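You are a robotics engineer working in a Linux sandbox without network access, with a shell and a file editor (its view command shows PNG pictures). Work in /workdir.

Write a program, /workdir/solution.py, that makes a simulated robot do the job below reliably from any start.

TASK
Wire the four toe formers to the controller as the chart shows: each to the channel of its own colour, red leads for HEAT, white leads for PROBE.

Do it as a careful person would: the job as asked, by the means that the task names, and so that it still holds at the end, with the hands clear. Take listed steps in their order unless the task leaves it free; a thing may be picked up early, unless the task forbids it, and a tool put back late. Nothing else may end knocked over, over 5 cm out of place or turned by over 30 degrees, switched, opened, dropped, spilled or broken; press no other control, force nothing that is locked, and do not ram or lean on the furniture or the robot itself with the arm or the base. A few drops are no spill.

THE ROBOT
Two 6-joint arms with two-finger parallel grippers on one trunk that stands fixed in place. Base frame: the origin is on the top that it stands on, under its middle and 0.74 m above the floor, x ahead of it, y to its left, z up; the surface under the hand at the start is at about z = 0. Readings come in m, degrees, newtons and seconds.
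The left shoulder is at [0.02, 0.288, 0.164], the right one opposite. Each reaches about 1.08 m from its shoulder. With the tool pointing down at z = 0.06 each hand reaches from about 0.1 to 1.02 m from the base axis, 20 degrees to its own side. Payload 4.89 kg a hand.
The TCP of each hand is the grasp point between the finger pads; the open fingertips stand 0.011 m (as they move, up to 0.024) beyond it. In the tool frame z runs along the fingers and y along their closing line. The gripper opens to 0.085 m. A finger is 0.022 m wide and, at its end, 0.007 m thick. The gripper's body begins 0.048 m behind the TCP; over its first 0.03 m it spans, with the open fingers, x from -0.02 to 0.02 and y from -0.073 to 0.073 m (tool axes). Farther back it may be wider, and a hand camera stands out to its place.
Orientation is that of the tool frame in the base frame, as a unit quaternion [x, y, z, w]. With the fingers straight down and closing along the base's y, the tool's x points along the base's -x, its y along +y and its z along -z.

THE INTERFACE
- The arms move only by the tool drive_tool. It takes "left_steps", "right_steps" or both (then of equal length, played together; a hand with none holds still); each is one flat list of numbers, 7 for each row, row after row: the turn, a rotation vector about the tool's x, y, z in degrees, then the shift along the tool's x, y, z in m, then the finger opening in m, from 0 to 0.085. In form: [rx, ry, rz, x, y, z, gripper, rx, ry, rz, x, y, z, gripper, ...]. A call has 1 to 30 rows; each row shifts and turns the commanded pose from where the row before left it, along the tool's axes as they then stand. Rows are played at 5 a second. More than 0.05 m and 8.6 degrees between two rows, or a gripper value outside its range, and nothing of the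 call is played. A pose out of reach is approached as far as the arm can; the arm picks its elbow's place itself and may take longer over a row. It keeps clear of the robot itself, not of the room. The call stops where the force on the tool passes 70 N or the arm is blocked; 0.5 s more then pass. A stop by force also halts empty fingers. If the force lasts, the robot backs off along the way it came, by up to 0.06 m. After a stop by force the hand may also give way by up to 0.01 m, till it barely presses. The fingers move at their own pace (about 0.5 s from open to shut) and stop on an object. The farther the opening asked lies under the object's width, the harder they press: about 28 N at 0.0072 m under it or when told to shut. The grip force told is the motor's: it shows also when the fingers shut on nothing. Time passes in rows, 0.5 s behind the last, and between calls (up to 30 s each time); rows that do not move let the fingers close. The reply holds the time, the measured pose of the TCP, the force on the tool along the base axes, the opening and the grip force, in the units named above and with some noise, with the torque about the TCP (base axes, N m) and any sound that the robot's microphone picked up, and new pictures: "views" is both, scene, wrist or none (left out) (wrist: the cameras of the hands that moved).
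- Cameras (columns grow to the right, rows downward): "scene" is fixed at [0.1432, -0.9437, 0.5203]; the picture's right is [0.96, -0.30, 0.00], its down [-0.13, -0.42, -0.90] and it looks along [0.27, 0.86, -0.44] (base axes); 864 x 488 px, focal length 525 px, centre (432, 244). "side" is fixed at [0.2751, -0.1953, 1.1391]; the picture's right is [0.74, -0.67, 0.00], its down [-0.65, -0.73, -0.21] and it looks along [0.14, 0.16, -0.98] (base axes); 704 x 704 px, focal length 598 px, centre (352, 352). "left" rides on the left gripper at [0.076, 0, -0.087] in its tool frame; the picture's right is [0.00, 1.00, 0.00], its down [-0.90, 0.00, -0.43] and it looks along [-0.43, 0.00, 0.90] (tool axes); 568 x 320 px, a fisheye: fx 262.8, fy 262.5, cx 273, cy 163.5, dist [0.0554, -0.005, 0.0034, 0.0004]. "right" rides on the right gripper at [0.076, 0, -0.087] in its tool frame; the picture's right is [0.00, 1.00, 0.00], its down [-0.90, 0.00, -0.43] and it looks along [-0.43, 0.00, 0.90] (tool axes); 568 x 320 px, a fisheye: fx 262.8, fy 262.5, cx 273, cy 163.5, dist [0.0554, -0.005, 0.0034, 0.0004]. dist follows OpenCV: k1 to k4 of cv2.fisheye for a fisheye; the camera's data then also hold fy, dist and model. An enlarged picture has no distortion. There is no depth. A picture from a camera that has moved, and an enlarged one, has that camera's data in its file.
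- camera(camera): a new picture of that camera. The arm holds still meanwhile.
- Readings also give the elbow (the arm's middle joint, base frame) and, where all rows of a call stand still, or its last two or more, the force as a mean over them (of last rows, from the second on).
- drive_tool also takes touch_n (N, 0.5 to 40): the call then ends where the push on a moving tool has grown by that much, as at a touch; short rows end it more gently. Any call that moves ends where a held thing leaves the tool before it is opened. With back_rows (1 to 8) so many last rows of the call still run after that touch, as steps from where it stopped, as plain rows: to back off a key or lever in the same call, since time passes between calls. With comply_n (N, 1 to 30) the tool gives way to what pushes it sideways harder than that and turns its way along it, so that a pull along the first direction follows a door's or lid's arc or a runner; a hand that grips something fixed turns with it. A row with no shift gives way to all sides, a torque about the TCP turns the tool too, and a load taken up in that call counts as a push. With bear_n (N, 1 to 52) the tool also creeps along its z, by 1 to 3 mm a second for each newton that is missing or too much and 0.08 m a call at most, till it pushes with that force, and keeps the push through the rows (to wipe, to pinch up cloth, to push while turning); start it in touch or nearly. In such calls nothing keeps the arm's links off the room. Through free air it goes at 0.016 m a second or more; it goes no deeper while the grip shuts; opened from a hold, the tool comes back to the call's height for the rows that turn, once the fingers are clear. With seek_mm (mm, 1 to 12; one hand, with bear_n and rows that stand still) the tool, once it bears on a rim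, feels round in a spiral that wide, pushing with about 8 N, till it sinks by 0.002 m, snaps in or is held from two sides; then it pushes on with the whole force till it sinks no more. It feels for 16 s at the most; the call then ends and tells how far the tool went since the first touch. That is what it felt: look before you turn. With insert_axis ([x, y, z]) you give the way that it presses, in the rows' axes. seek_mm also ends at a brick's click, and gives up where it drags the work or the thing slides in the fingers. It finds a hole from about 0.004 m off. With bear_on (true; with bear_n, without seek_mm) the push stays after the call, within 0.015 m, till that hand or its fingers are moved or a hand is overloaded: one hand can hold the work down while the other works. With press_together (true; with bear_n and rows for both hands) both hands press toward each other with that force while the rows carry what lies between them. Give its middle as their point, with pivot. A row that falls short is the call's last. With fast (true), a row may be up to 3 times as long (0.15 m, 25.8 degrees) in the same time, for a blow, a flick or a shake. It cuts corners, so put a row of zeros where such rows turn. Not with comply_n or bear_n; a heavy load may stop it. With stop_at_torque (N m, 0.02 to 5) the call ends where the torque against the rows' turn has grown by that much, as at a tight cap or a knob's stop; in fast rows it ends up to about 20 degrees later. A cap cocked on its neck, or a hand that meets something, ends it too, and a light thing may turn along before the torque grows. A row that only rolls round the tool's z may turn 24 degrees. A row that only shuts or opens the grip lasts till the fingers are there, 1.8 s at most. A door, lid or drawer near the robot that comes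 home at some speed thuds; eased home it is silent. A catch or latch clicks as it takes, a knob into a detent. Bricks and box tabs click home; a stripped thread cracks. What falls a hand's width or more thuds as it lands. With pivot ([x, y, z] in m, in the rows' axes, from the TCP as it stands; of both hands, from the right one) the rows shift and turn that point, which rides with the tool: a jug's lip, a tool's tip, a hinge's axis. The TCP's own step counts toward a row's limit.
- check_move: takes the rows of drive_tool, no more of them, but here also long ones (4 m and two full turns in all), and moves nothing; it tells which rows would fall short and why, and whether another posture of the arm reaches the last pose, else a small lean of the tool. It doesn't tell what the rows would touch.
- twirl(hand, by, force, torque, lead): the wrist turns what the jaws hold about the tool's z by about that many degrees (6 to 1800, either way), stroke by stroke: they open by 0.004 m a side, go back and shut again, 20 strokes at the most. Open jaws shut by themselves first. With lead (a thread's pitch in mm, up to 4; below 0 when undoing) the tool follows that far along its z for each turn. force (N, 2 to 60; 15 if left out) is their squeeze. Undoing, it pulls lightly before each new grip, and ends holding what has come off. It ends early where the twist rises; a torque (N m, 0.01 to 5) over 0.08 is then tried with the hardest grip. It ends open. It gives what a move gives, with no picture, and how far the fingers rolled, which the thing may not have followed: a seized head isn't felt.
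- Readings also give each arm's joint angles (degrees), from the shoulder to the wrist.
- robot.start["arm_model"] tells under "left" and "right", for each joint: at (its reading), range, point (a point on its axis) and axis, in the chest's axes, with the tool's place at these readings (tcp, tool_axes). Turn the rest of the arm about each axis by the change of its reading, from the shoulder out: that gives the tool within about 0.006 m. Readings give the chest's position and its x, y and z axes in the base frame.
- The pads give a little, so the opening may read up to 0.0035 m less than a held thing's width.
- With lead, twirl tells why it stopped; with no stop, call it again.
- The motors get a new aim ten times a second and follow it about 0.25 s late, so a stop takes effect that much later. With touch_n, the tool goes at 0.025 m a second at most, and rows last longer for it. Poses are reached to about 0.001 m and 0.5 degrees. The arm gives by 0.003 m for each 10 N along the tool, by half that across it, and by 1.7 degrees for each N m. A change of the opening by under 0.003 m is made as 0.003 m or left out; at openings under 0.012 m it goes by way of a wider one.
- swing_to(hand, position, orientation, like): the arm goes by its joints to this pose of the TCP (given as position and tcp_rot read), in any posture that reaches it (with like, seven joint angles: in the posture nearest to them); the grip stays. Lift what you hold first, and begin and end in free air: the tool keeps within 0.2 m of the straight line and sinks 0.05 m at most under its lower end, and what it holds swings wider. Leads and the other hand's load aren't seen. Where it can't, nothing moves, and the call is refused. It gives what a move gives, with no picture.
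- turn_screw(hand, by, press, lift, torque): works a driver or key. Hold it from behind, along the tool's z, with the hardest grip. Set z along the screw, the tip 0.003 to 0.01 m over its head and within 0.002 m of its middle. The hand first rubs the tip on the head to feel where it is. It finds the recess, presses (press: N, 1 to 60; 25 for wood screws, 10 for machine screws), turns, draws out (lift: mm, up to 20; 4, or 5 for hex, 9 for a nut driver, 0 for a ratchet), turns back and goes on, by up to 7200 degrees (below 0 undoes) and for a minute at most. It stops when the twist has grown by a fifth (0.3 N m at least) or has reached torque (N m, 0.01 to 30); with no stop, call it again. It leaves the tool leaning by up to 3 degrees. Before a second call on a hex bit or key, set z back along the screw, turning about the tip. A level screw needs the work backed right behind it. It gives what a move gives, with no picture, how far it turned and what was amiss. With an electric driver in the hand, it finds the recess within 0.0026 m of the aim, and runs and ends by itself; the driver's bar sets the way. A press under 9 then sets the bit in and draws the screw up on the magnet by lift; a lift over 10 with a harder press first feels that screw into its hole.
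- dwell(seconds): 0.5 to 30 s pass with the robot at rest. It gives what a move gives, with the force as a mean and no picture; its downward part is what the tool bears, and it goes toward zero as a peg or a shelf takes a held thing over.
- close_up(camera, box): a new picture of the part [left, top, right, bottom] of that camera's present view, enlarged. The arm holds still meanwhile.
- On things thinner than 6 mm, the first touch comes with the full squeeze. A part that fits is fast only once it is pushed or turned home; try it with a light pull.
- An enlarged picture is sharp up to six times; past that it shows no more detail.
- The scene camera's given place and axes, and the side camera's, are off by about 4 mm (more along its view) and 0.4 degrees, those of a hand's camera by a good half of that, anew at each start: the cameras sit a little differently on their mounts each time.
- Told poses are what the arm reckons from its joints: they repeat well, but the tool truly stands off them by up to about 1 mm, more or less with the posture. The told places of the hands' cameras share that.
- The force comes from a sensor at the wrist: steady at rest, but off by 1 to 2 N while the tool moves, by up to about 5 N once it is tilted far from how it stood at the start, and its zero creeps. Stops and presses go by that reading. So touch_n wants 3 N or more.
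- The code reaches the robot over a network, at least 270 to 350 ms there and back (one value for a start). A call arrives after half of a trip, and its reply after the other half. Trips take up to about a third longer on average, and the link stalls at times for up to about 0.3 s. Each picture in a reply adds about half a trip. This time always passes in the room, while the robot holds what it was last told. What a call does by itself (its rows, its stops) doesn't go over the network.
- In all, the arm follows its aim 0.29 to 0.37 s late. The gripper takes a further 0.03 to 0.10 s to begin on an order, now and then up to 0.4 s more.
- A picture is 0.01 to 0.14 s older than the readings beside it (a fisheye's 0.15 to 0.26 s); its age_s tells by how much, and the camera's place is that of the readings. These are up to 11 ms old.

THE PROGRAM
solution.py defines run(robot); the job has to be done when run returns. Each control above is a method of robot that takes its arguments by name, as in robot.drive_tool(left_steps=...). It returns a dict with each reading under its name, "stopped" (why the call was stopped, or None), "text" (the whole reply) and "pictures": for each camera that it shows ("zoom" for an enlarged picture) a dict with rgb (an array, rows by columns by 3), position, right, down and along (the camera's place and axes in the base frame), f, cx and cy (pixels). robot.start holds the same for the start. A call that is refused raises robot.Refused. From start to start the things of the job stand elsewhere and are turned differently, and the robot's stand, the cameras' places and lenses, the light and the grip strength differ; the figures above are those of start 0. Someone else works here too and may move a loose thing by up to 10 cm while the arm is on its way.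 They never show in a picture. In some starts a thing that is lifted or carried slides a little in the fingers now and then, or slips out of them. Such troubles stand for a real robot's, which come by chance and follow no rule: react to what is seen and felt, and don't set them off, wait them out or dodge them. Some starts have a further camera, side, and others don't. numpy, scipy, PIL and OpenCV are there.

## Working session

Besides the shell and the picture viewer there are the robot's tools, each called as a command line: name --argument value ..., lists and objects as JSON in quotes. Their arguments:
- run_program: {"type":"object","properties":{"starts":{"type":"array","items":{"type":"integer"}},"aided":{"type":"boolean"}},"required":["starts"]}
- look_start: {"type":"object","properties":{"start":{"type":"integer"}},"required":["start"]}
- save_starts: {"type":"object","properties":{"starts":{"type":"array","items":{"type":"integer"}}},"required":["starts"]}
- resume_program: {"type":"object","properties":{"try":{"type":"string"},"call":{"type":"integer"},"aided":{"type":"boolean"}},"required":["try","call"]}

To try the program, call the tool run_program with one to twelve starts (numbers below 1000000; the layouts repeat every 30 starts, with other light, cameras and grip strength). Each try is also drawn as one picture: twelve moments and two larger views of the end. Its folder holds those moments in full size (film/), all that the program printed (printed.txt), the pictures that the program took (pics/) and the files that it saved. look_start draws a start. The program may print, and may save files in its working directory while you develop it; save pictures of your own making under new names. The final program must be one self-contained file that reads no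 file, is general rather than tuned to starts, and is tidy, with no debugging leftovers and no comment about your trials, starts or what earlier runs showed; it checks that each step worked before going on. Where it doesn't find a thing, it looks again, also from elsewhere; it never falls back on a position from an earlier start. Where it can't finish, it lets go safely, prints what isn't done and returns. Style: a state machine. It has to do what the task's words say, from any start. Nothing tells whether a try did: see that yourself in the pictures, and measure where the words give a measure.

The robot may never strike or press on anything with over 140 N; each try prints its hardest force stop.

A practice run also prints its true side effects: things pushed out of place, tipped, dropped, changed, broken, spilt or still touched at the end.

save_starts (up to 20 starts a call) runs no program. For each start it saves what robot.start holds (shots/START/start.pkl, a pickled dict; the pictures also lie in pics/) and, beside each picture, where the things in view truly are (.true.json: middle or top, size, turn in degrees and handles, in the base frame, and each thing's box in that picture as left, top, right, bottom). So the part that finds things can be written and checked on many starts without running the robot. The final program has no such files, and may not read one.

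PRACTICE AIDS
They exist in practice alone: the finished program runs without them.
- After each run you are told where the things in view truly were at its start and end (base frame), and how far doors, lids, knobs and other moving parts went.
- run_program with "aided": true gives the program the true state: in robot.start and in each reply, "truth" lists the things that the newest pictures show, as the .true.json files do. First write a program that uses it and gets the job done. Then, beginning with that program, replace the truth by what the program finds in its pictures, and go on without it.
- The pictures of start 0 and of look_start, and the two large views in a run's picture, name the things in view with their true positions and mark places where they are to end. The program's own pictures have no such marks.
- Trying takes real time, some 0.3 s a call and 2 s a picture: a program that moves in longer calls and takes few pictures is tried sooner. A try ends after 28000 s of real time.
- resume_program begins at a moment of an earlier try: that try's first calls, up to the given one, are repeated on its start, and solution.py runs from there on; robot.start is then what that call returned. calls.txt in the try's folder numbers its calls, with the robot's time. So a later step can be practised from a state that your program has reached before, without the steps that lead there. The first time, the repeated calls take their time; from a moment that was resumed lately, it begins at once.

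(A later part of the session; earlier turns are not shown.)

```bash
cd /workdir; cat src/h_job.py
```

```text
# ---------------------------------------------------------------- the job

class State(Enum):
    CALIBRATE = auto()      # find where the hand cameras truly sit
    FIND_SOCKETS = auto()   # find the sockets and pair them by colour
    SURVEY = auto()         # find the plugs and which of them share a lead
    CHOOSE = auto()         # pick the next plug and where it goes
    INSPECT = auto()        # look at that plug from close by and plan the grasp
    PINCH = auto()          # plan a grasp of its cable instead
    TAKE = auto()
    HOIST = auto()          # lift the whole lead off the bench
    LAY_ASIDE = auto()      # lay the hanging lead out of the way
    BRING = auto()          # lay the hanging lead out in front of its sockets
    CARRY = auto()          # take the second plug of a lead to its socket
    INSERT = auto()
    PUT_DOWN = auto()       # lay the second plug back on the bench
    VERIFY = auto()         # see that every socket of this side holds its plug
    FINISH = auto()


class Wiring:
    """The state machine. Each state is a method that returns the next state."""

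    # The arms work in turns, each on its own side. The first turn only makes room for the left arm's lay-by.
    TURNS = (-1, 1, -1, 1, -1)

    def __init__(self, robot):
        self.arms = {1: Arm(robot, "left"), -1: Arm(robot, "right")}
        self.row, self.links = None, []
        self.bench, self.loose = None, []
        self.turn, self.setbacks, self.fruitless_looks = 0, 0, 0
        self.laid_aside = dict.fromkeys(KINDS, 0)
        self.troubles = []      # places where a grasp failed or was not possible
        self.step, self.grasp, self.hold = None, None, None

    def run(self):
        state = State.CALIBRATE
        while state is not None:
            state = getattr(self, state.name.lower())()

    @property
    def side(self):
        return self.TURNS[self.turn]

    @property
    def arm(self):
        return self.arms[self.side]

    def outward(self, point):
        return self.side * self.row.across(point)

    def sockets(self):
        return [socket for link in self.links for socket in link.sockets]

    def open_links(self):
        return [link for link in self.links if link.side == self.side and link.free and not link.postponed]

    def troubles_at(self, point):
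        return sum(gap(point, place) < 0.012 for place in self.troubles)

    def setback(self, what):
        print(f"A {self.step.plug.kind} plug {what}.")
        self.setbacks += 1

    # ------------------------------------------------------------ looking

    def calibrate(self):
        for side, arm in self.arms.items():
            for x, y, z in ((0.33, 0.17, 0.12), (0.33, 0.10, 0.16), (0.36, 0.22, 0.22)):
                arm.move(Pose(np.array([x, side * y, z])), opening=0.03, rest=2)
                if arm.calibrate():
                    break
            self.park(arm)
        return State.FIND_SOCKETS

    def find_sockets(self):
        ports = []
        for x, y in ((0.36, 0.17), (0.33, 0.30), (0.40, 0.10), (0.30, 0.20)):
            for side, arm in self.arms.items():
                arm.move(Pose(np.array([x, side * y, 0.21]), tilt=20.0), opening=0.085, rest=2)
                ports = merge_ports(ports + find_ports(arm.look(
                    [(x + 0.13, side * y + shift, SOCKET_HEIGHT) for shift in (-0.27, 0.27)])))
                self.park(arm)
            pairs = pair_by_colour(ports)
            if pairs:
                self.row = Row(ports)
                self.links = make_links(self.row, pairs)
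                return State.SURVEY
        return State.FINISH

    def park(self, arm):
        """Takes an arm up and out of the other one's way."""
        arm.rise()
        arm.move(Pose(np.array([0.55, arm.side * 0.58 - 0.08, 0.55])), rest=0)

    def viewpoints(self):
        """Where the camera looks from, one after another while something is not found."""
        middle = 0.20 * self.side - 0.05
        depth, across = LAY_BY[self.side]
        return [(-0.175, middle), (depth / 2 - 0.13, across + 0.04), (-0.15, middle + 0.13), (-0.20, middle - 0.13), (-0.24, middle)]

    def view_bench(self, depth, across):
        """Maps a part of the bench, and notes which of its plugs still sit in their sockets."""
        eye = self.row.point(depth, across, 0.0)
        self.arm.rise()
        self.arm.move(self.arm.camera_over(eye, SURVEY_EYE), opening=0.085, rest=2)
        corners = np.array([(-0.21, 0, 0), (0.27, 0, 0), (0, -0.21, 0), (0, 0.21, 0)])
        pictures = [self.arm.look(eye + [0, shift, 0] + corners) for shift in (-0.19 * self.side, 0.19 * self.side)]
        self.bench = Bench(pictures, eye - [0.22, 0.40, 0], eye + [0.31, 0.40, 0], 0.001, self.row)
        for socket in self.sockets():
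            if socket.pushed_home and abs(socket.place[1] - eye[1]) < 0.28:
                socket.filled = self.bench.shows_seated(socket.plug())

    def loose_plugs(self, bench, kind):
        seated = [bench.flatten(socket.plug().centre) for socket in self.sockets() if socket.filled and socket.kind == kind]
        return [plug for plug in bench.find_plugs(kind)
                if all(gap(plug.centre, place) > (0.016 if plug.score > 0.65 else 0.028) for place in seated)]

    def survey(self):
        if not self.open_links():
            return State.VERIFY
        self.view_bench(*self.viewpoints()[self.fruitless_looks])
        self.loose = []
        for kind in KINDS:
            plugs = self.loose_plugs(self.bench, kind)[:9]
            seated = [socket.plug() for link in self.links if link.kind == kind and link.free
                      for socket in link.sockets if socket.filled]
            find_mates(self.bench, plugs + [Plug(kind, self.bench.flatten(plug.centre), plug.yaw) for plug in seated])
            self.loose += [plug for plug in plugs if plug.mate or plug.score > 0.6]
        return State.CHOOSE

    def verify(self):
        if self.turn > 0:
            self.view_bench(-0.175, 0.17 * self.side)
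            if self.open_links():
                return State.SURVEY
        self.park(self.arm)
        if self.turn + 1 == len(self.TURNS) or not any(link.free for link in self.links):
            return State.FINISH
        self.turn, self.setbacks, self.fruitless_looks, self.troubles = self.turn + 1, 0, 0, []
        for link in self.links:
            link.postponed = False
        return State.SURVEY

    # ------------------------------------------------------------ planning

    def choose(self):
        links = sorted(self.open_links(), key=lambda link: len(link.free))
        if not links:
            return State.VERIFY
        if self.turn == 0:
            steps = self.clearing_steps()
        else:
            steps = self.second_steps(links[0]) if len(links[0].free) == 1 else self.first_steps(links)
        steps = [step for step in steps if self.troubles_at(step.plug.centre) < MAX_TROUBLES]
        if steps and self.setbacks < MAX_SETBACKS:
            self.step, self.fruitless_looks = min(steps, key=lambda step: self.difficulty(step.plug)), 0
            return State.INSPECT
        if self.turn == 0:
            return State.VERIFY
        self.fruitless_looks += 1
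        if steps or self.fruitless_looks == len(self.viewpoints()):
            links[0].postponed, self.setbacks, self.fruitless_looks = True, 0, 0
        return State.SURVEY

    def may_hang_on(self, plug, link):
        """Whether a loose plug may be the other end of the lead that is plugged into one socket of a link."""
        seated = [socket.place for socket in link.sockets if socket.filled]
        if len(seated) != 1 or plug.kind != link.kind:
            return False
        if plug.mate:
            return plug.mate not in self.loose and gap(plug.mate.centre, seated[0]) < 0.03
        return gap(plug.centre, seated[0]) < CABLE_LENGTH and self.outward(plug.centre) > WORK_AREA[0] - 0.04

    def free_plugs(self):
        """The loose plugs within this arm's range whose leads are loose as well."""
        return [plug for plug in self.loose if self.outward(plug.centre) > -0.28
                and self.troubles_at(plug.centre) < MAX_TROUBLES
                and not any(self.may_hang_on(plug, link) for link in self.links)]

    def leads_in_the_way(self):
        """The loose leads with a plug in the work area, or where a finished lead will hang."""
        plugs = self.free_plugs()
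        return {frozenset({plug, plug.mate} & set(plugs)) for plug in plugs
                if WORK_AREA[0] < self.outward(plug.centre) < WORK_AREA[1]
                or any(link.clearance(plug.centre[None])[0] < 0.03 for link in self.open_links())}

    def clearing_steps(self):
        """Ways to lay aside a lead that is in the way, if this side will need it."""
        def outward(lead):
            return np.mean([self.outward(plug.centre) for plug in lead])

        steps = []
        for kind in KINDS:
            leads = [lead for lead in self.leads_in_the_way() if outward(lead) > 0 and next(iter(lead)).kind == kind]
            needed = max(0, FORMERS // 2 - self.laid_aside[kind])
            steps += [Step(plug) for lead in sorted(leads, key=outward, reverse=True)[:needed] for plug in lead]
        return steps

    def first_steps(self, links):
        """Ways to begin a link. The wide ones go first, since their cables hang close to the housings."""
        due = {link.kind: link for link in links if link.width > links[0].width - 0.05}
        in_the_way = self.leads_in_the_way()
        if not in_the_way:
            return [Step(plug, due[plug.kind]) for plug in self.free_plugs() if plug.kind in due]
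        return [Step(plug, due.get(plug.kind) if len(in_the_way) == 1 else None) for lead in in_the_way for plug in lead]

    def second_steps(self, link):
        plugs = [plug for plug in self.loose if self.may_hang_on(plug, link)]
        return [Step(plug, link) for plug in [plug for plug in plugs if plug.mate] or plugs]

    def difficulty(self, plug):
        """What speaks against taking a plug next. A lead is best held by its outer plug: then its cable needs no twist."""
        crowding = self.bench.crowding(self.bench.clutter(plug), plug, -0.004, 0.020)
        nearness = nearest_reach(WORK_TILT) - gap(plug.centre, self.arm.base)
        return (2.5 * self.troubles_at(plug.centre) + 2.0 * ramp(crowding - 10, 60) + 2.0 * ramp(nearness, 0.08)
                + 3.0 * ramp(abs(plug.yaw) - 80, 40) + 1.0 * (self.side * plug.curl < 0) + 0.7 * self.bench.is_overlain(plug)
                + 2.0 * (plug.score < 0.65) + abs(self.outward(plug.centre)))

    def free_spot(self, depth, across, yaw):
        """A spot on the bench for the held plug, near a given place, with room round it and no plugs under its cable."""
        row, bench, (ahead, left) = self.row, self.bench, heading_axes(yaw)
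        spots = row.point(*lattice(depth + span(-0.02, 0.02, 0.01), across + span(-0.09, 0.09, 0.01)).T, 0.0)
        body = spots[:, None] + span(-0.03, 0.02, 0.01)[:, None] * ahead
        room = bench.value(bench.clearance(bench.clutter(self.step.plug)), body).min(1)
        cost = 4.0 * ramp(0.034 - room, 0.03) + 4.0 * gap(spots, row.point(depth, across, 0.0))
        cost += 4.0 * ramp(0.37 - gap(spots, self.arms[-self.side].base), 0.02)
        for other in self.loose:
            cost += 0.5 * ((np.abs((spots - other.centre) @ ahead - 0.14) < 0.14) & (np.abs((spots - other.centre) @ left) < 0.03))
        return spots[np.argmin(cost)]

    def obstacles(self, plugs):
        """Points on what the hand must not touch: the housings, loose plugs, seated ones and their stiff cable ends."""
        seated = [socket.plug().outline(0.024) for socket in self.sockets() if socket.filled]
        return np.concatenate([self.row.roof()] + seated + [plug.outline() for plug in plugs if plug.score > 0.6])

    def entry_for(self, view, pose, height, obstacles):
        """Where the shut fingers can come down beside the cables over a pose, to slide in at the given height."""
        for spot in view.bare_spots(pose)[:60]:
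            entry = Pose(at_height(spot, clearing(height, pose.tilt)), pose.yaw, pose.tilt)
            halfway = entry.shifted(at_height(pose.tip - spot, 0) / 2)
            if not entry.touches(obstacles, 0.0) and not halfway.touches(obstacles, 0.0):
                return entry
        return pose.at_height(clearing(height, pose.tilt))

    def plan_grasp(self, view, plug, obstacles, failed_before):
        """The least crowded grasp of a plug that is in reach and has nothing in the hand's way, if there is one."""
        clutter = view.clutter(plug)
        overhung = view.area(clutter, plug, -0.028, 0.042, 0.018) > 12
        crowding = {(along, opening): view.crowding(clutter, plug, along, opening)
                    for opening in ((0.022, 0.019) if overhung else (0.026, 0.022, 0.019)) for along in (-0.004, -0.001, -0.007)}
        for tilt in (WORK_TILT, LEAST_TILT, -4.0, -14.0, -25.0):
            for along, opening in sorted(crowding, key=lambda grip: crowding[grip] > 6):
                crowded = failed_before or crowding[along, opening] > 6
                pose = Pose(at_height(plug.at(along), clearing(CABLE_HEIGHT if crowded else BENCH_HEIGHT, tilt)), plug.yaw, tilt)
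                if (tilt == LEAST_TILT and along > -0.007) or pose.touches(obstacles, opening):
                    continue
                if not self.arm.reaches(pose.at_height(0.12), pose):
                    break
                return Grasp(pose, opening, self.entry_for(view, pose, PLUG_HEIGHT, obstacles) if crowded or overhung else None)
        return None

    # ------------------------------------------------------------ handling

    def close_view(self, point, yaw):
        self.arm.rise()
        self.arm.move(self.arm.camera_over(point, CLOSE_EYE, float(np.clip(yaw, -60, 60))), opening=0.026, rest=2)
        picture = self.arm.look(point + lattice([-0.055, 0.055], [-0.055, 0.055], [0]))
        return Bench([picture], point - 0.055, point + 0.055, 0.0005, self.row)

    def inspect(self):
        """A plug that has twice been impossible to take is taken by its cable."""
        expected = self.step.plug
        troubles = self.troubles_at(expected.centre)
        if troubles in (2, 4):
            return State.PINCH
        self.troubles.append(expected.centre)
        view = self.close_view(expected.centre, expected.yaw)
        plug = view.find_again(expected)
        if plug.score < 0.55:
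            self.setback("is not where it was seen")
            return State.SURVEY
        plug.cable, self.step.plug = expected.cable, plug
        others = [other for kind in KINDS for other in self.loose_plugs(view, kind) if gap(other.centre, plug.centre) > 0.01]
        others += [other for other in self.loose if gap(other.centre, plug.centre) > 0.04]
        self.grasp = self.plan_grasp(view, plug, self.obstacles(others), troubles == 1)
        if self.grasp:
            return State.TAKE
        self.troubles.append(expected.centre)
        return State.CHOOSE

    def pinch(self):
        """The cable is taken near its plug and away from other things."""
        plug = self.step.plug
        self.setback("is hemmed in, so its cable is taken")
        self.troubles.append(plug.centre)
        obstacles = self.obstacles([other for other in self.loose if other is not plug])
        cable = np.column_stack([plug.cable, np.zeros(len(plug.cable))])
        clutter = self.bench.clutter(plug) & ~self.bench.stroke(cable[:40], 0.008)
        places = [Plug(plug.kind, cable[i], yaw_of(cable[i - 3] - cable[i + 3])) for i in range(5, 30)]
        places.sort(key=lambda place: self.bench.crowding(clutter, place, 0.0, 0.016) + 1500 * gap(place.centre, plug.tail)
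                    + 150 * self.troubles_at(place.centre))
        for place, tilt in itertools.product(places, (0.0, WORK_TILT, -15.0, -28.0)):
            pose = Pose(at_height(place.centre, clearing(0.001, tilt)), wrap(place.yaw + 180 * (abs(place.yaw) > 110)), tilt)
            if not pose.touches(obstacles, 0.016) and self.arm.reaches(pose.at_height(0.12), pose):
                view = self.close_view(pose.tip, pose.yaw)
                found = view.find_cable(place)
                pose = pose.shifted(found.centre - place.centre)
                overhung = view.area(view.clutter(found), found, -0.014, 0.014, 0.014) > 30
                entry = self.entry_for(view, pose, PLUG_HEIGHT, obstacles) if overhung else None
                self.grasp = Grasp(pose, 0.016, entry, CABLE_WIDTH)
                self.troubles.append(place.centre)
                return State.TAKE
        return State.CHOOSE

    def holding(self):
        return abs(self.arm.width - self.grasp.width) < 0.0015

    def take(self):
        """A plug that is not held fit for plugging in is laid down where it can be taken better."""
        arm, step = self.arm, self.step
        if not (arm.take(self.grasp) and self.holding()):
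            self.setback("could not be taken")
            arm.let_go(self.grasp.opening, warily=True)
            return State.SURVEY
        self.troubles.pop()
        self.hold = Hold(step.plug.turn(0.0).inv().apply(arm.tip - step.plug.centre) * [1, 0, 1], self.grasp.pose.tilt)
        fit = self.grasp.width == BODY_WIDTH and self.grasp.pose.tilt >= LEAST_TILT
        if step.tethered:
            return State.CARRY if fit else State.PUT_DOWN
        if not fit:
            step.link = None
        return State.HOIST

    def lost(self):
        self.setback("slipped out of the fingers")
        self.arm.let_go(0.022)
        return State.SURVEY

    def hoist(self):
        """Leads that lie on this one slide off it. Where it may be caught on a finished one, the pull is watched."""
        arm, row, here = self.arm, self.row, self.arm.pose
        cable = np.column_stack([self.step.plug.cable, np.zeros(len(self.step.plug.cable))])
        wary = any(link.clearance(cable).min() < 0.01 for link in self.links if not link.free)
        lifted = here.at_height(0.05)
        top = Pose(arm.overhead(row.point(min(row.depth(here.tip), -0.16), row.across(here.tip), 0.0)), row.yaw, max(here.tilt, 0.0))
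        options = {"stride": 0.006, "touch_n": 5.0} if wary else {"stride": 0.025}
        free = arm.move(lifted, *arm.skirt(lifted, top), rest=2, **options)
        if not self.holding():
            return self.lost()
        if not free and arm.tip[2] < HOIST_HEIGHT - 0.05:
            self.setback("is caught with its lead")
            self.troubles.append(self.step.plug.centre)
            arm.move(lifted, stride=0.025, rest=0)
            return self.set_down()
        return State.BRING if self.step.link else State.LAY_ASIDE

    def lay_out(self, start, end):
        """Takes the hanging lead over `start` and lays it out from there to `end`."""
        arm = self.arm
        way = laying_way(arm.overhead(start), end, self.row.yaw, min(arm.pose.tilt, WORK_TILT))
        arm.move(*arm.skirt(arm.pose, way[0]), stride=0.03, rest=4)
        if not arm.move(*way[1:], stride=0.02, rest=0):
            arm.move(way[-1], stride=0.02, rest=0)

    def set_down(self):
        """Lowers what is held till it lies on something, and lets it go."""
        arm = self.arm
        arm.move(arm.pose.at_height(0.035), rest=0)
        arm.move(arm.pose.at_height(self.grasp.pose.tip[2]), stride=0.004, touch_n=3.0)
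        arm.let_go(0.022)
        return State.SURVEY

    def lay_aside(self):
        spot = self.free_spot(*LAY_BY[self.side], self.row.yaw)
        self.lay_out(spot - LAY_LENGTH * self.row.ahead, spot)
        if not self.holding():
            return self.lost()
        self.laid_aside[self.step.plug.kind] += 1
        self.setbacks += 1
        return self.set_down()

    def bring(self):
        """The held plug is for the former; its mate comes to lie in front of the controller."""
        across = self.row.across(self.step.socket.place)
        self.lay_out(self.row.point(-0.105, across - self.side * LAY_LENGTH, 0.0), self.row.point(-0.10, across, 0.0))
        return State.INSERT

    def way_to(self, goal):
        """The poses that lift the held plug, back it off the housings and bring the hand over a goal."""
        lifted = self.arm.pose.at_height(CARRY_HEIGHT)
        clear = Pose(lifted.tip - max(0.0, self.row.depth(lifted.tip) + 0.08) * self.row.ahead, lifted.yaw, goal.tilt)
        return [lifted, clear, *self.arm.skirt(clear, goal.at_height(CARRY_HEIGHT))]

    def carry(self):
        goal = Pose(self.row.point(-0.11, self.row.across(self.step.socket.place), 0.0), self.row.yaw, self.grasp.pose.tilt)
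        self.arm.move(*self.way_to(goal), stride=0.025, rest=0)
        return State.INSERT

    def insert(self):
        arm, step, socket = self.arm, self.step, self.step.socket
        for force, pitch in PUSHES:
            if not (self.holding() and self.aim(socket, pitch)):
                break
            if arm.push(self.row.ahead, force, 7.0):
                if step.tethered:
                    self.setbacks, self.troubles = 0, []
                socket.pushed_home = socket.filled = True
                arm.let_go(0.019)
                return State.SURVEY
            arm.move(arm.pose.shifted(-0.025 * self.row.ahead), stride=0.01, rest=0)
        if not self.holding():
            return self.lost()
        self.setback(f"did not snap into its socket of {step.link.name}")
        if step.tethered:
            return State.PUT_DOWN
        step.link = None
        return State.HOIST

    def aim(self, socket, pitch):
        """Looks at the socket and at how the plug sits in the fingers, and sets the pin just before the hole."""
        arm, pin = self.arm, PIN_LENGTH[socket.kind]
        waiting = socket.plug(pin + 0.014)
        standoff = self.hold.pose(waiting)
        if not arm.move(standoff.at_height(max(arm.tip[2] - 0.02, standoff.tip[2])), standoff, stride=0.025, rest=2):
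            return False
        picture = arm.look([socket.place + 0.016 * UP, socket.place - 0.08 * self.row.ahead])
        place, contrast = find_hole(picture, socket.place, socket.kind, 0.005)
        if contrast > 0.4:
            socket.place = place
        waiting.centre += arm.tip - standoff.tip
        centre, dip = find_held(picture, waiting)
        hold = Hold(waiting.turn(dip).inv().apply(arm.tip - centre), standoff.tilt - dip)
        return arm.move(hold.pose(socket.plug(pin + 0.006), pitch), stride=0.01, rest=0) and self.holding()

    def put_down(self):
        seated = next(socket for socket in self.step.link.sockets if socket.filled)
        toward = np.sign(self.row.across(self.step.socket.place) - self.row.across(seated.place))
        yaw = self.row.yaw + 50.0 * toward
        spot = self.free_spot(-0.16, self.row.across(seated.place) + 0.15 * toward, yaw)
        self.arm.move(*self.way_to(Pose(spot, yaw, max(self.grasp.pose.tilt, 0.0))), stride=0.025, rest=0)
        if not self.holding():
            return self.lost()
        self.setbacks += 1
        return self.set_down()

    def finish(self):
        if not self.links:
            print("Not done: the sockets of the four formers and their channels were not found.")
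        for link in self.links:
            if link.free:
                print(f"Not done: {link.name}")
        return None


def run(robot):
    Wiring(robot).run()
```

```bash
cd /workdir; cat src/g_plan.py src/f_arm.py
```

```text
# ---------------------------------------------------------------- planning

@dataclass(eq=False)
class Socket:
    kind: str
    place: np.ndarray
    yaw: float
    pushed_home: bool = False
    filled: bool = False        # pushed home, and not seen empty since

    def plug(self, short=0.0):
        """A plug in this socket, or so far short of it."""
        back = BODY_LENGTH / 2 - SEAT_DEPTH + short
        return Plug(self.kind, self.place - back * heading_axes(self.yaw)[0], self.yaw)


@dataclass(eq=False)
class Link:
    """Two sockets that one lead has to join, the former's first."""
    name: str
    kind: str
    sockets: list
    side: int
    postponed: bool = False

    @property
    def free(self):
        return [socket for socket in self.sockets if not socket.filled]

    @property
    def width(self):
        return gap(self.sockets[0].place, self.sockets[1].place)

    @cached_property
    def loop(self):
        """About where the lead will hang once both plugs are in, from right to left."""
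        left, right = self.sockets[::self.side]
        a, b = right.plug().tail, left.plug().tail
        t = span(0, 1, 0.02)[:, None]
        ahead = heading_axes(left.yaw)[0]
        curves = [a + (b - a) * t * t * (3 - 2 * t) - ahead * 3 * t * (1 - t) * pull for pull in span(0.05, 0.25, 0.01)]
        curve = min(curves, key=lambda c: abs(gap(c[1:], c[:-1]).sum() - CABLE_LENGTH))
        return np.vstack([np.linspace(right.place, a, 5), curve, np.linspace(b, left.place, 5)])

    def clearance(self, points):
        """How far points lie outside that loop; below zero within it."""
        ahead, left = heading_axes(self.sockets[0].yaw)
        within = points @ ahead > np.interp(points @ left, self.loop @ left, self.loop @ ahead, np.inf, np.inf)
        return np.where(within, -1, 1) * gap(points[:, None], self.loop).min(1)


def colour_name(colour):
    hue = cv2.cvtColor(colour[None, None].astype(np.float32), cv2.COLOR_RGB2HSV)[0, 0, 0]
    hues = {"yellow": 50, "green": 130, "blue": 220, "purple": 275}
    return min(hues, key=lambda name: abs(wrap(hue - hues[name])))


def make_links(row, pairs):
    links = []
    for pair, kind in itertools.product(pairs, KINDS):
        side = 1 if row.across(pair[0].middle + pair[1].middle - row.middle) > 0 else -1
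        places = sorted((port.sockets[kind] for port in pair), key=lambda place: -side * row.across(place))
        links.append(Link(f"{colour_name(pair[0].colour)} {SOCKET_NAME[kind]}", kind,
                          [Socket(kind, place, row.yaw) for place in places], side))
    return sorted(links, key=lambda link: -link.width)


@dataclass
class Step:
    """A plug to be taken, and the link that it is for; without one, its lead is laid aside."""
    plug: Plug
    link: Link = None

    @property
    def socket(self):
        return self.link.free[0]

    @property
    def tethered(self):
        """Whether the plug's mate already sits in a socket."""
        return self.link is not None and len(self.link.free) == 1


def laying_way(start, end, yaw, tilt):
    """Poses that set the hanging plug of a lead down below `start`, and then lay its cable out towards `end`."""
    shares, heights = (0.0, 0.0, 0.2, 0.5, 0.8, 1.0), (HOIST_HEIGHT, 0.38, 0.31, 0.21, 0.11, CARRY_HEIGHT)
    return [Pose(at_height(start + share * (end - start), z), yaw, tilt) for share, z in zip(shares, heights)]


# ---------------------------------------------------------------- arms

@dataclass
class Pose:
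    """Where the hand is: the point between the fingertips, its heading and its tilt."""
    tip: np.ndarray
    yaw: float = 0.0
    tilt: float = 0.0

    @property
    def rotation(self):
        return tool_rotation(self.yaw, self.tilt)

    @property
    def tcp(self):
        return self.tip - self.rotation.apply([0, 0, PAD_REACH])

    def shifted(self, shift):
        return Pose(self.tip + shift, self.yaw, self.tilt)

    def at_height(self, z):
        return Pose(at_height(self.tip, z), self.yaw, self.tilt)

    def touches(self, points, opening):
        """Whether the hand would meet any of the points on its way down to this pose."""
        half = opening / 2
        sections = [(0.000, 0.005, 0.012, half + 0.008), (0.005, 0.012, 0.012, half + 0.012),     # from, to (up the
                    (0.012, 0.035, 0.014, half + 0.015), (0.035, 0.060, 0.019, half + 0.034),     # tool), half depth,
                    (0.060, 0.100, 0.022, 0.070), (0.100, 0.300, 0.045, 0.070)]                   # half width
        for lift in (0.0, 0.03, 0.06):
            x, y, z = self.rotation.inv().apply(points - self.tip - lift * UP).T
            hit = (-z > 0.09) & (x > 0) & (x < 0.115) & (np.abs(y) < 0.03)
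            for low, high, depth, width in sections:
                hit |= (low < -z) & (-z <= high) & (np.abs(x) < depth) & (np.abs(y) < width)
            if hit.any():
                return True
        return False


def clearing(height, tilt):
    """The height of the fingertips at which their lowest edge is at the given one."""
    return height + PAD_HALF_WIDTH * np.sin(np.radians(abs(tilt)))


def nearest_reach(tilt):
    """How near to the axis of its base an arm can take a plug that points ahead."""
    return 0.26 + 0.005 * tilt


@dataclass
class Grasp:
    """Where the fingers close. With an entry, they come down shut there and push hanging cables aside on the way."""
    pose: Pose
    opening: float
    entry: Pose = None
    width: float = BODY_WIDTH   # what the opening reads while the grasp holds


@dataclass
class Hold:
    """Where the fingertips are in the frame of the plug that they hold, and how the hand is tilted against it."""
    offset: np.ndarray
    tilt: float

    def pose(self, plug, pitch=0.0):
        """The pose in which the held plug lies as given, or is pitched up about the end of its pin."""
        nose = BODY_LENGTH / 2 + PIN_LENGTH[plug.kind]
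        pitch = max(pitch, LEAST_TILT - self.tilt)
        return Pose(plug.at(nose) + plug.turn(pitch).apply(self.offset - [nose, 0, 0]), plug.yaw, self.tilt + pitch)


class Arm:
    """One arm with its gripper and hand camera. It keeps track of the commanded pose."""

    def __init__(self, robot, name):
        self.robot, self.name, self.reply = robot, name, robot.start
        self.side = 1 if name == "left" else -1
        self.position, self.rotation = self.measured()
        self.opening = 0.085
        self.lens = robot.start["pictures"][name]
        self.eye = self.rotation.inv().apply(self.lens["position"] - self.position)
        self.eye_axes = self.rotation.inv().apply([self.lens[axis] for axis in ("right", "down", "along")])
        self.eye_error = np.zeros(3)
        self.base = np.array(robot.start["chest position"]) + robot.start["arm_model"][name]["point"][0]

    def reading(self, key):
        return np.array(self.reply[f"{self.name}_{key}"], float)

    @property
    def pose(self):
        """The commanded pose."""
        along, across = self.rotation.apply([[0, 0, 1], [0, 1, 0]])
        yaw = yaw_of(across) - 90.0
        tilt = np.degrees(np.arctan2(along @ heading_axes(yaw)[0], -along[2]))
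        return Pose(self.position + PAD_REACH * along, wrap(yaw), tilt)

    def measured(self):
        return self.reading("position"), Rotation.from_quat(self.reading("tcp_rot"))

    @property
    def tip(self):
        position, rotation = self.measured()
        return position + rotation.apply([0, 0, PAD_REACH])

    @property
    def width(self):
        return float(self.reading("grip_width"))

    def rows(self, poses, stride, turn=8.0):
        """The rows that lead through the poses in straight lines."""
        rows, position, rotation = [], self.position, self.rotation
        for pose in poses:
            shift, spin = pose.tcp - position, (rotation.inv() * pose.rotation).as_rotvec()
            count = int(max(1, np.ceil(np.linalg.norm(shift) / stride), np.ceil(np.degrees(np.linalg.norm(spin)) / turn)))
            for _ in range(count):
                rows.append([*np.degrees(spin / count), *rotation.inv().apply(shift / count), self.opening])
                rotation = rotation * Rotation.from_rotvec(spin / count)
            position = pose.tcp
        return rows

    def still(self, count):
        return [[0, 0, 0, 0, 0, 0, self.opening]] * count

    def steps(self, rows):
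        return {f"{self.name}_steps": [float(value) for row in rows for value in row]}

    def drive(self, rows, **options):
        """Plays rows; tells whether they all ran."""
        for first in range(0, len(rows), 30):
            self.reply = self.robot.drive_tool(**self.steps(rows[first:first + 30]), views="none", **options)
            if self.reply["stopped"]:
                self.position, self.rotation = self.measured()
                return False
        return True

    def move(self, *poses, opening=None, stride=0.045, rest=1, **options):
        """Goes through the poses; tells whether the last one was reached."""
        if opening is not None:
            self.opening = opening
        if not self.drive(self.rows(poses, stride) + self.still(rest), **options):
            return False
        self.position, self.rotation = poses[-1].tcp, poses[-1].rotation
        position, rotation = self.measured()
        if np.linalg.norm(position - self.position) > 0.005 or (rotation.inv() * self.rotation).magnitude() > 0.05:
            self.position, self.rotation = position, rotation
            return False
        return True

    def reaches(self, *poses):
        return "fall short" not in self.robot.check_move(**self.steps(self.rows(poses, 0.3, 60.0)))["text"]

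    def grip(self, opening):
        self.opening = opening
        self.drive(self.still(2))

    def take(self, grasp):
        """Brings the fingers down to a grasp and shuts them; tells whether they got there."""
        pose, entry = grasp.pose, grasp.entry
        if entry:
            free = (self.move(entry.at_height(0.12), entry.at_height(0.042), opening=0.0, rest=0)
                    and self.move(entry, pose.at_height(entry.tip[2]), stride=0.005, rest=0, touch_n=7.0))
            self.grip(grasp.opening)
        else:
            free = self.move(pose.at_height(0.12), pose.at_height(0.024), opening=grasp.opening, rest=0)
        unloaded = self.reading("contact_force")[2]
        if free and not self.move(pose, stride=0.004, rest=2, touch_n=5.0):
            self.move(self.pose.shifted(0.001 * UP), rest=2)
        if not free or self.tip[2] > pose.tip[2] + 0.0045 or self.reading("contact_force")[2] > unloaded + 2.0:
            return False
        self.grip(0.0)
        return True

    def let_go(self, opening, warily=False):
        """Opens a little and lifts off; warily, it rises so slowly that a cable round the fingers slides off them."""
        self.grip(opening)
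        self.move(self.pose.shifted(0.03 * UP), stride=0.015, rest=0)
        for _ in range(5 * warily):
            if self.move(self.pose.at_height(FREE_HEIGHT), stride=0.006, rest=0, touch_n=5.0):
                break

    def rise(self):
        """Goes straight up out of the cables, with the fingers as they are."""
        if self.pose.tip[2] < FREE_HEIGHT - 0.01:
            self.move(self.pose.at_height(FREE_HEIGHT), stride=0.03, rest=0)

    def skirt(self, start, end):
        """Poses from one to another that keep out of the ring round the arm's base where it cannot reach."""
        poses = []
        for share in span(0.25, 1.0, 0.25):
            tip, yaw, tilt = (a + share * (b - a) for a, b in zip(astuple(start), astuple(end)))
            poses.append(Pose(outside(tip, self.base, nearest_reach(max(end.tilt, LEAST_TILT))), yaw, tilt))
        return poses

    def overhead(self, point):
        """The place at hoisting height that is nearest to a point and clear of the robot itself."""
        place = np.array([point[0], self.side * max(self.side * point[1], -CROSS_REACH), HOIST_HEIGHT])
        return outside(outside(place, np.zeros(3), 0.22), self.base, nearest_reach(WORK_TILT))

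    def push(self, direction, force, search):
        """Presses along a direction and feels round for a hole; tells whether a snap was heard."""
        axis = [float(value) for value in self.rotation.inv().apply(direction)]
        self.drive(self.still(2), bear_n=force, seek_mm=search, insert_axis=axis)
        self.position, self.rotation = self.measured()
        return "snap" in self.reply["text"]

    def camera_over(self, point, height, yaw=0.0):
        """The upright pose that puts the hand camera straight above a point."""
        offset = tool_rotation(yaw).apply(self.eye - [0, 0, PAD_REACH])
        return Pose(at_height(point, height) - offset, yaw)

    def look(self, points):
        """An enlarged picture that just takes in the given points."""
        position, rotation = self.measured()
        q = (np.array(points, float) - position - rotation.apply(self.eye)) @ rotation.apply(self.eye_axes).T
        flat = q[:, :2] / q[:, 2:]
        middle, half = (flat.min(0) + flat.max(0)) / 2, np.ptp(flat, axis=0).max() / 2
        edges = middle + [[-half, 0], [half, 0]]
        radius = np.linalg.norm(edges, axis=1, keepdims=True)
        angle = np.arctan(radius)
        bent = angle * np.polyval([*self.lens["dist"][::-1], 1.0], angle ** 2)
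        pixels = edges / radius * bent * self.lens["f"] + [self.lens["cx"], self.lens["cy"]]
        height, width = self.lens["rgb"].shape[:2]
        row = int(np.clip(pixels[:, 1].mean(), 6, height - 6))
        box = [int(np.clip(pixels[0, 0], 0, width - 20)), row - 5, int(np.clip(pixels[1, 0], 20, width)), row + 5]
        reply = self.robot.close_up(camera=self.name, box=box)
        return Picture(reply["pictures"]["zoom"], rotation.apply(self.eye_error))

    def calibrate(self):
        """Finds where the hand camera truly sits; tells whether the fingers were made out."""
        position, rotation = self.measured()
        self.eye_error = np.zeros(3)
        picture = self.look(position + rotation.apply([[0, -0.035, 0.015], [0, 0.035, 0.015]]))
        error, contrast = camera_offset(picture, position, rotation, self.opening)
        if contrast > 0.2:
            self.eye_error = error
        return contrast > 0.2
```

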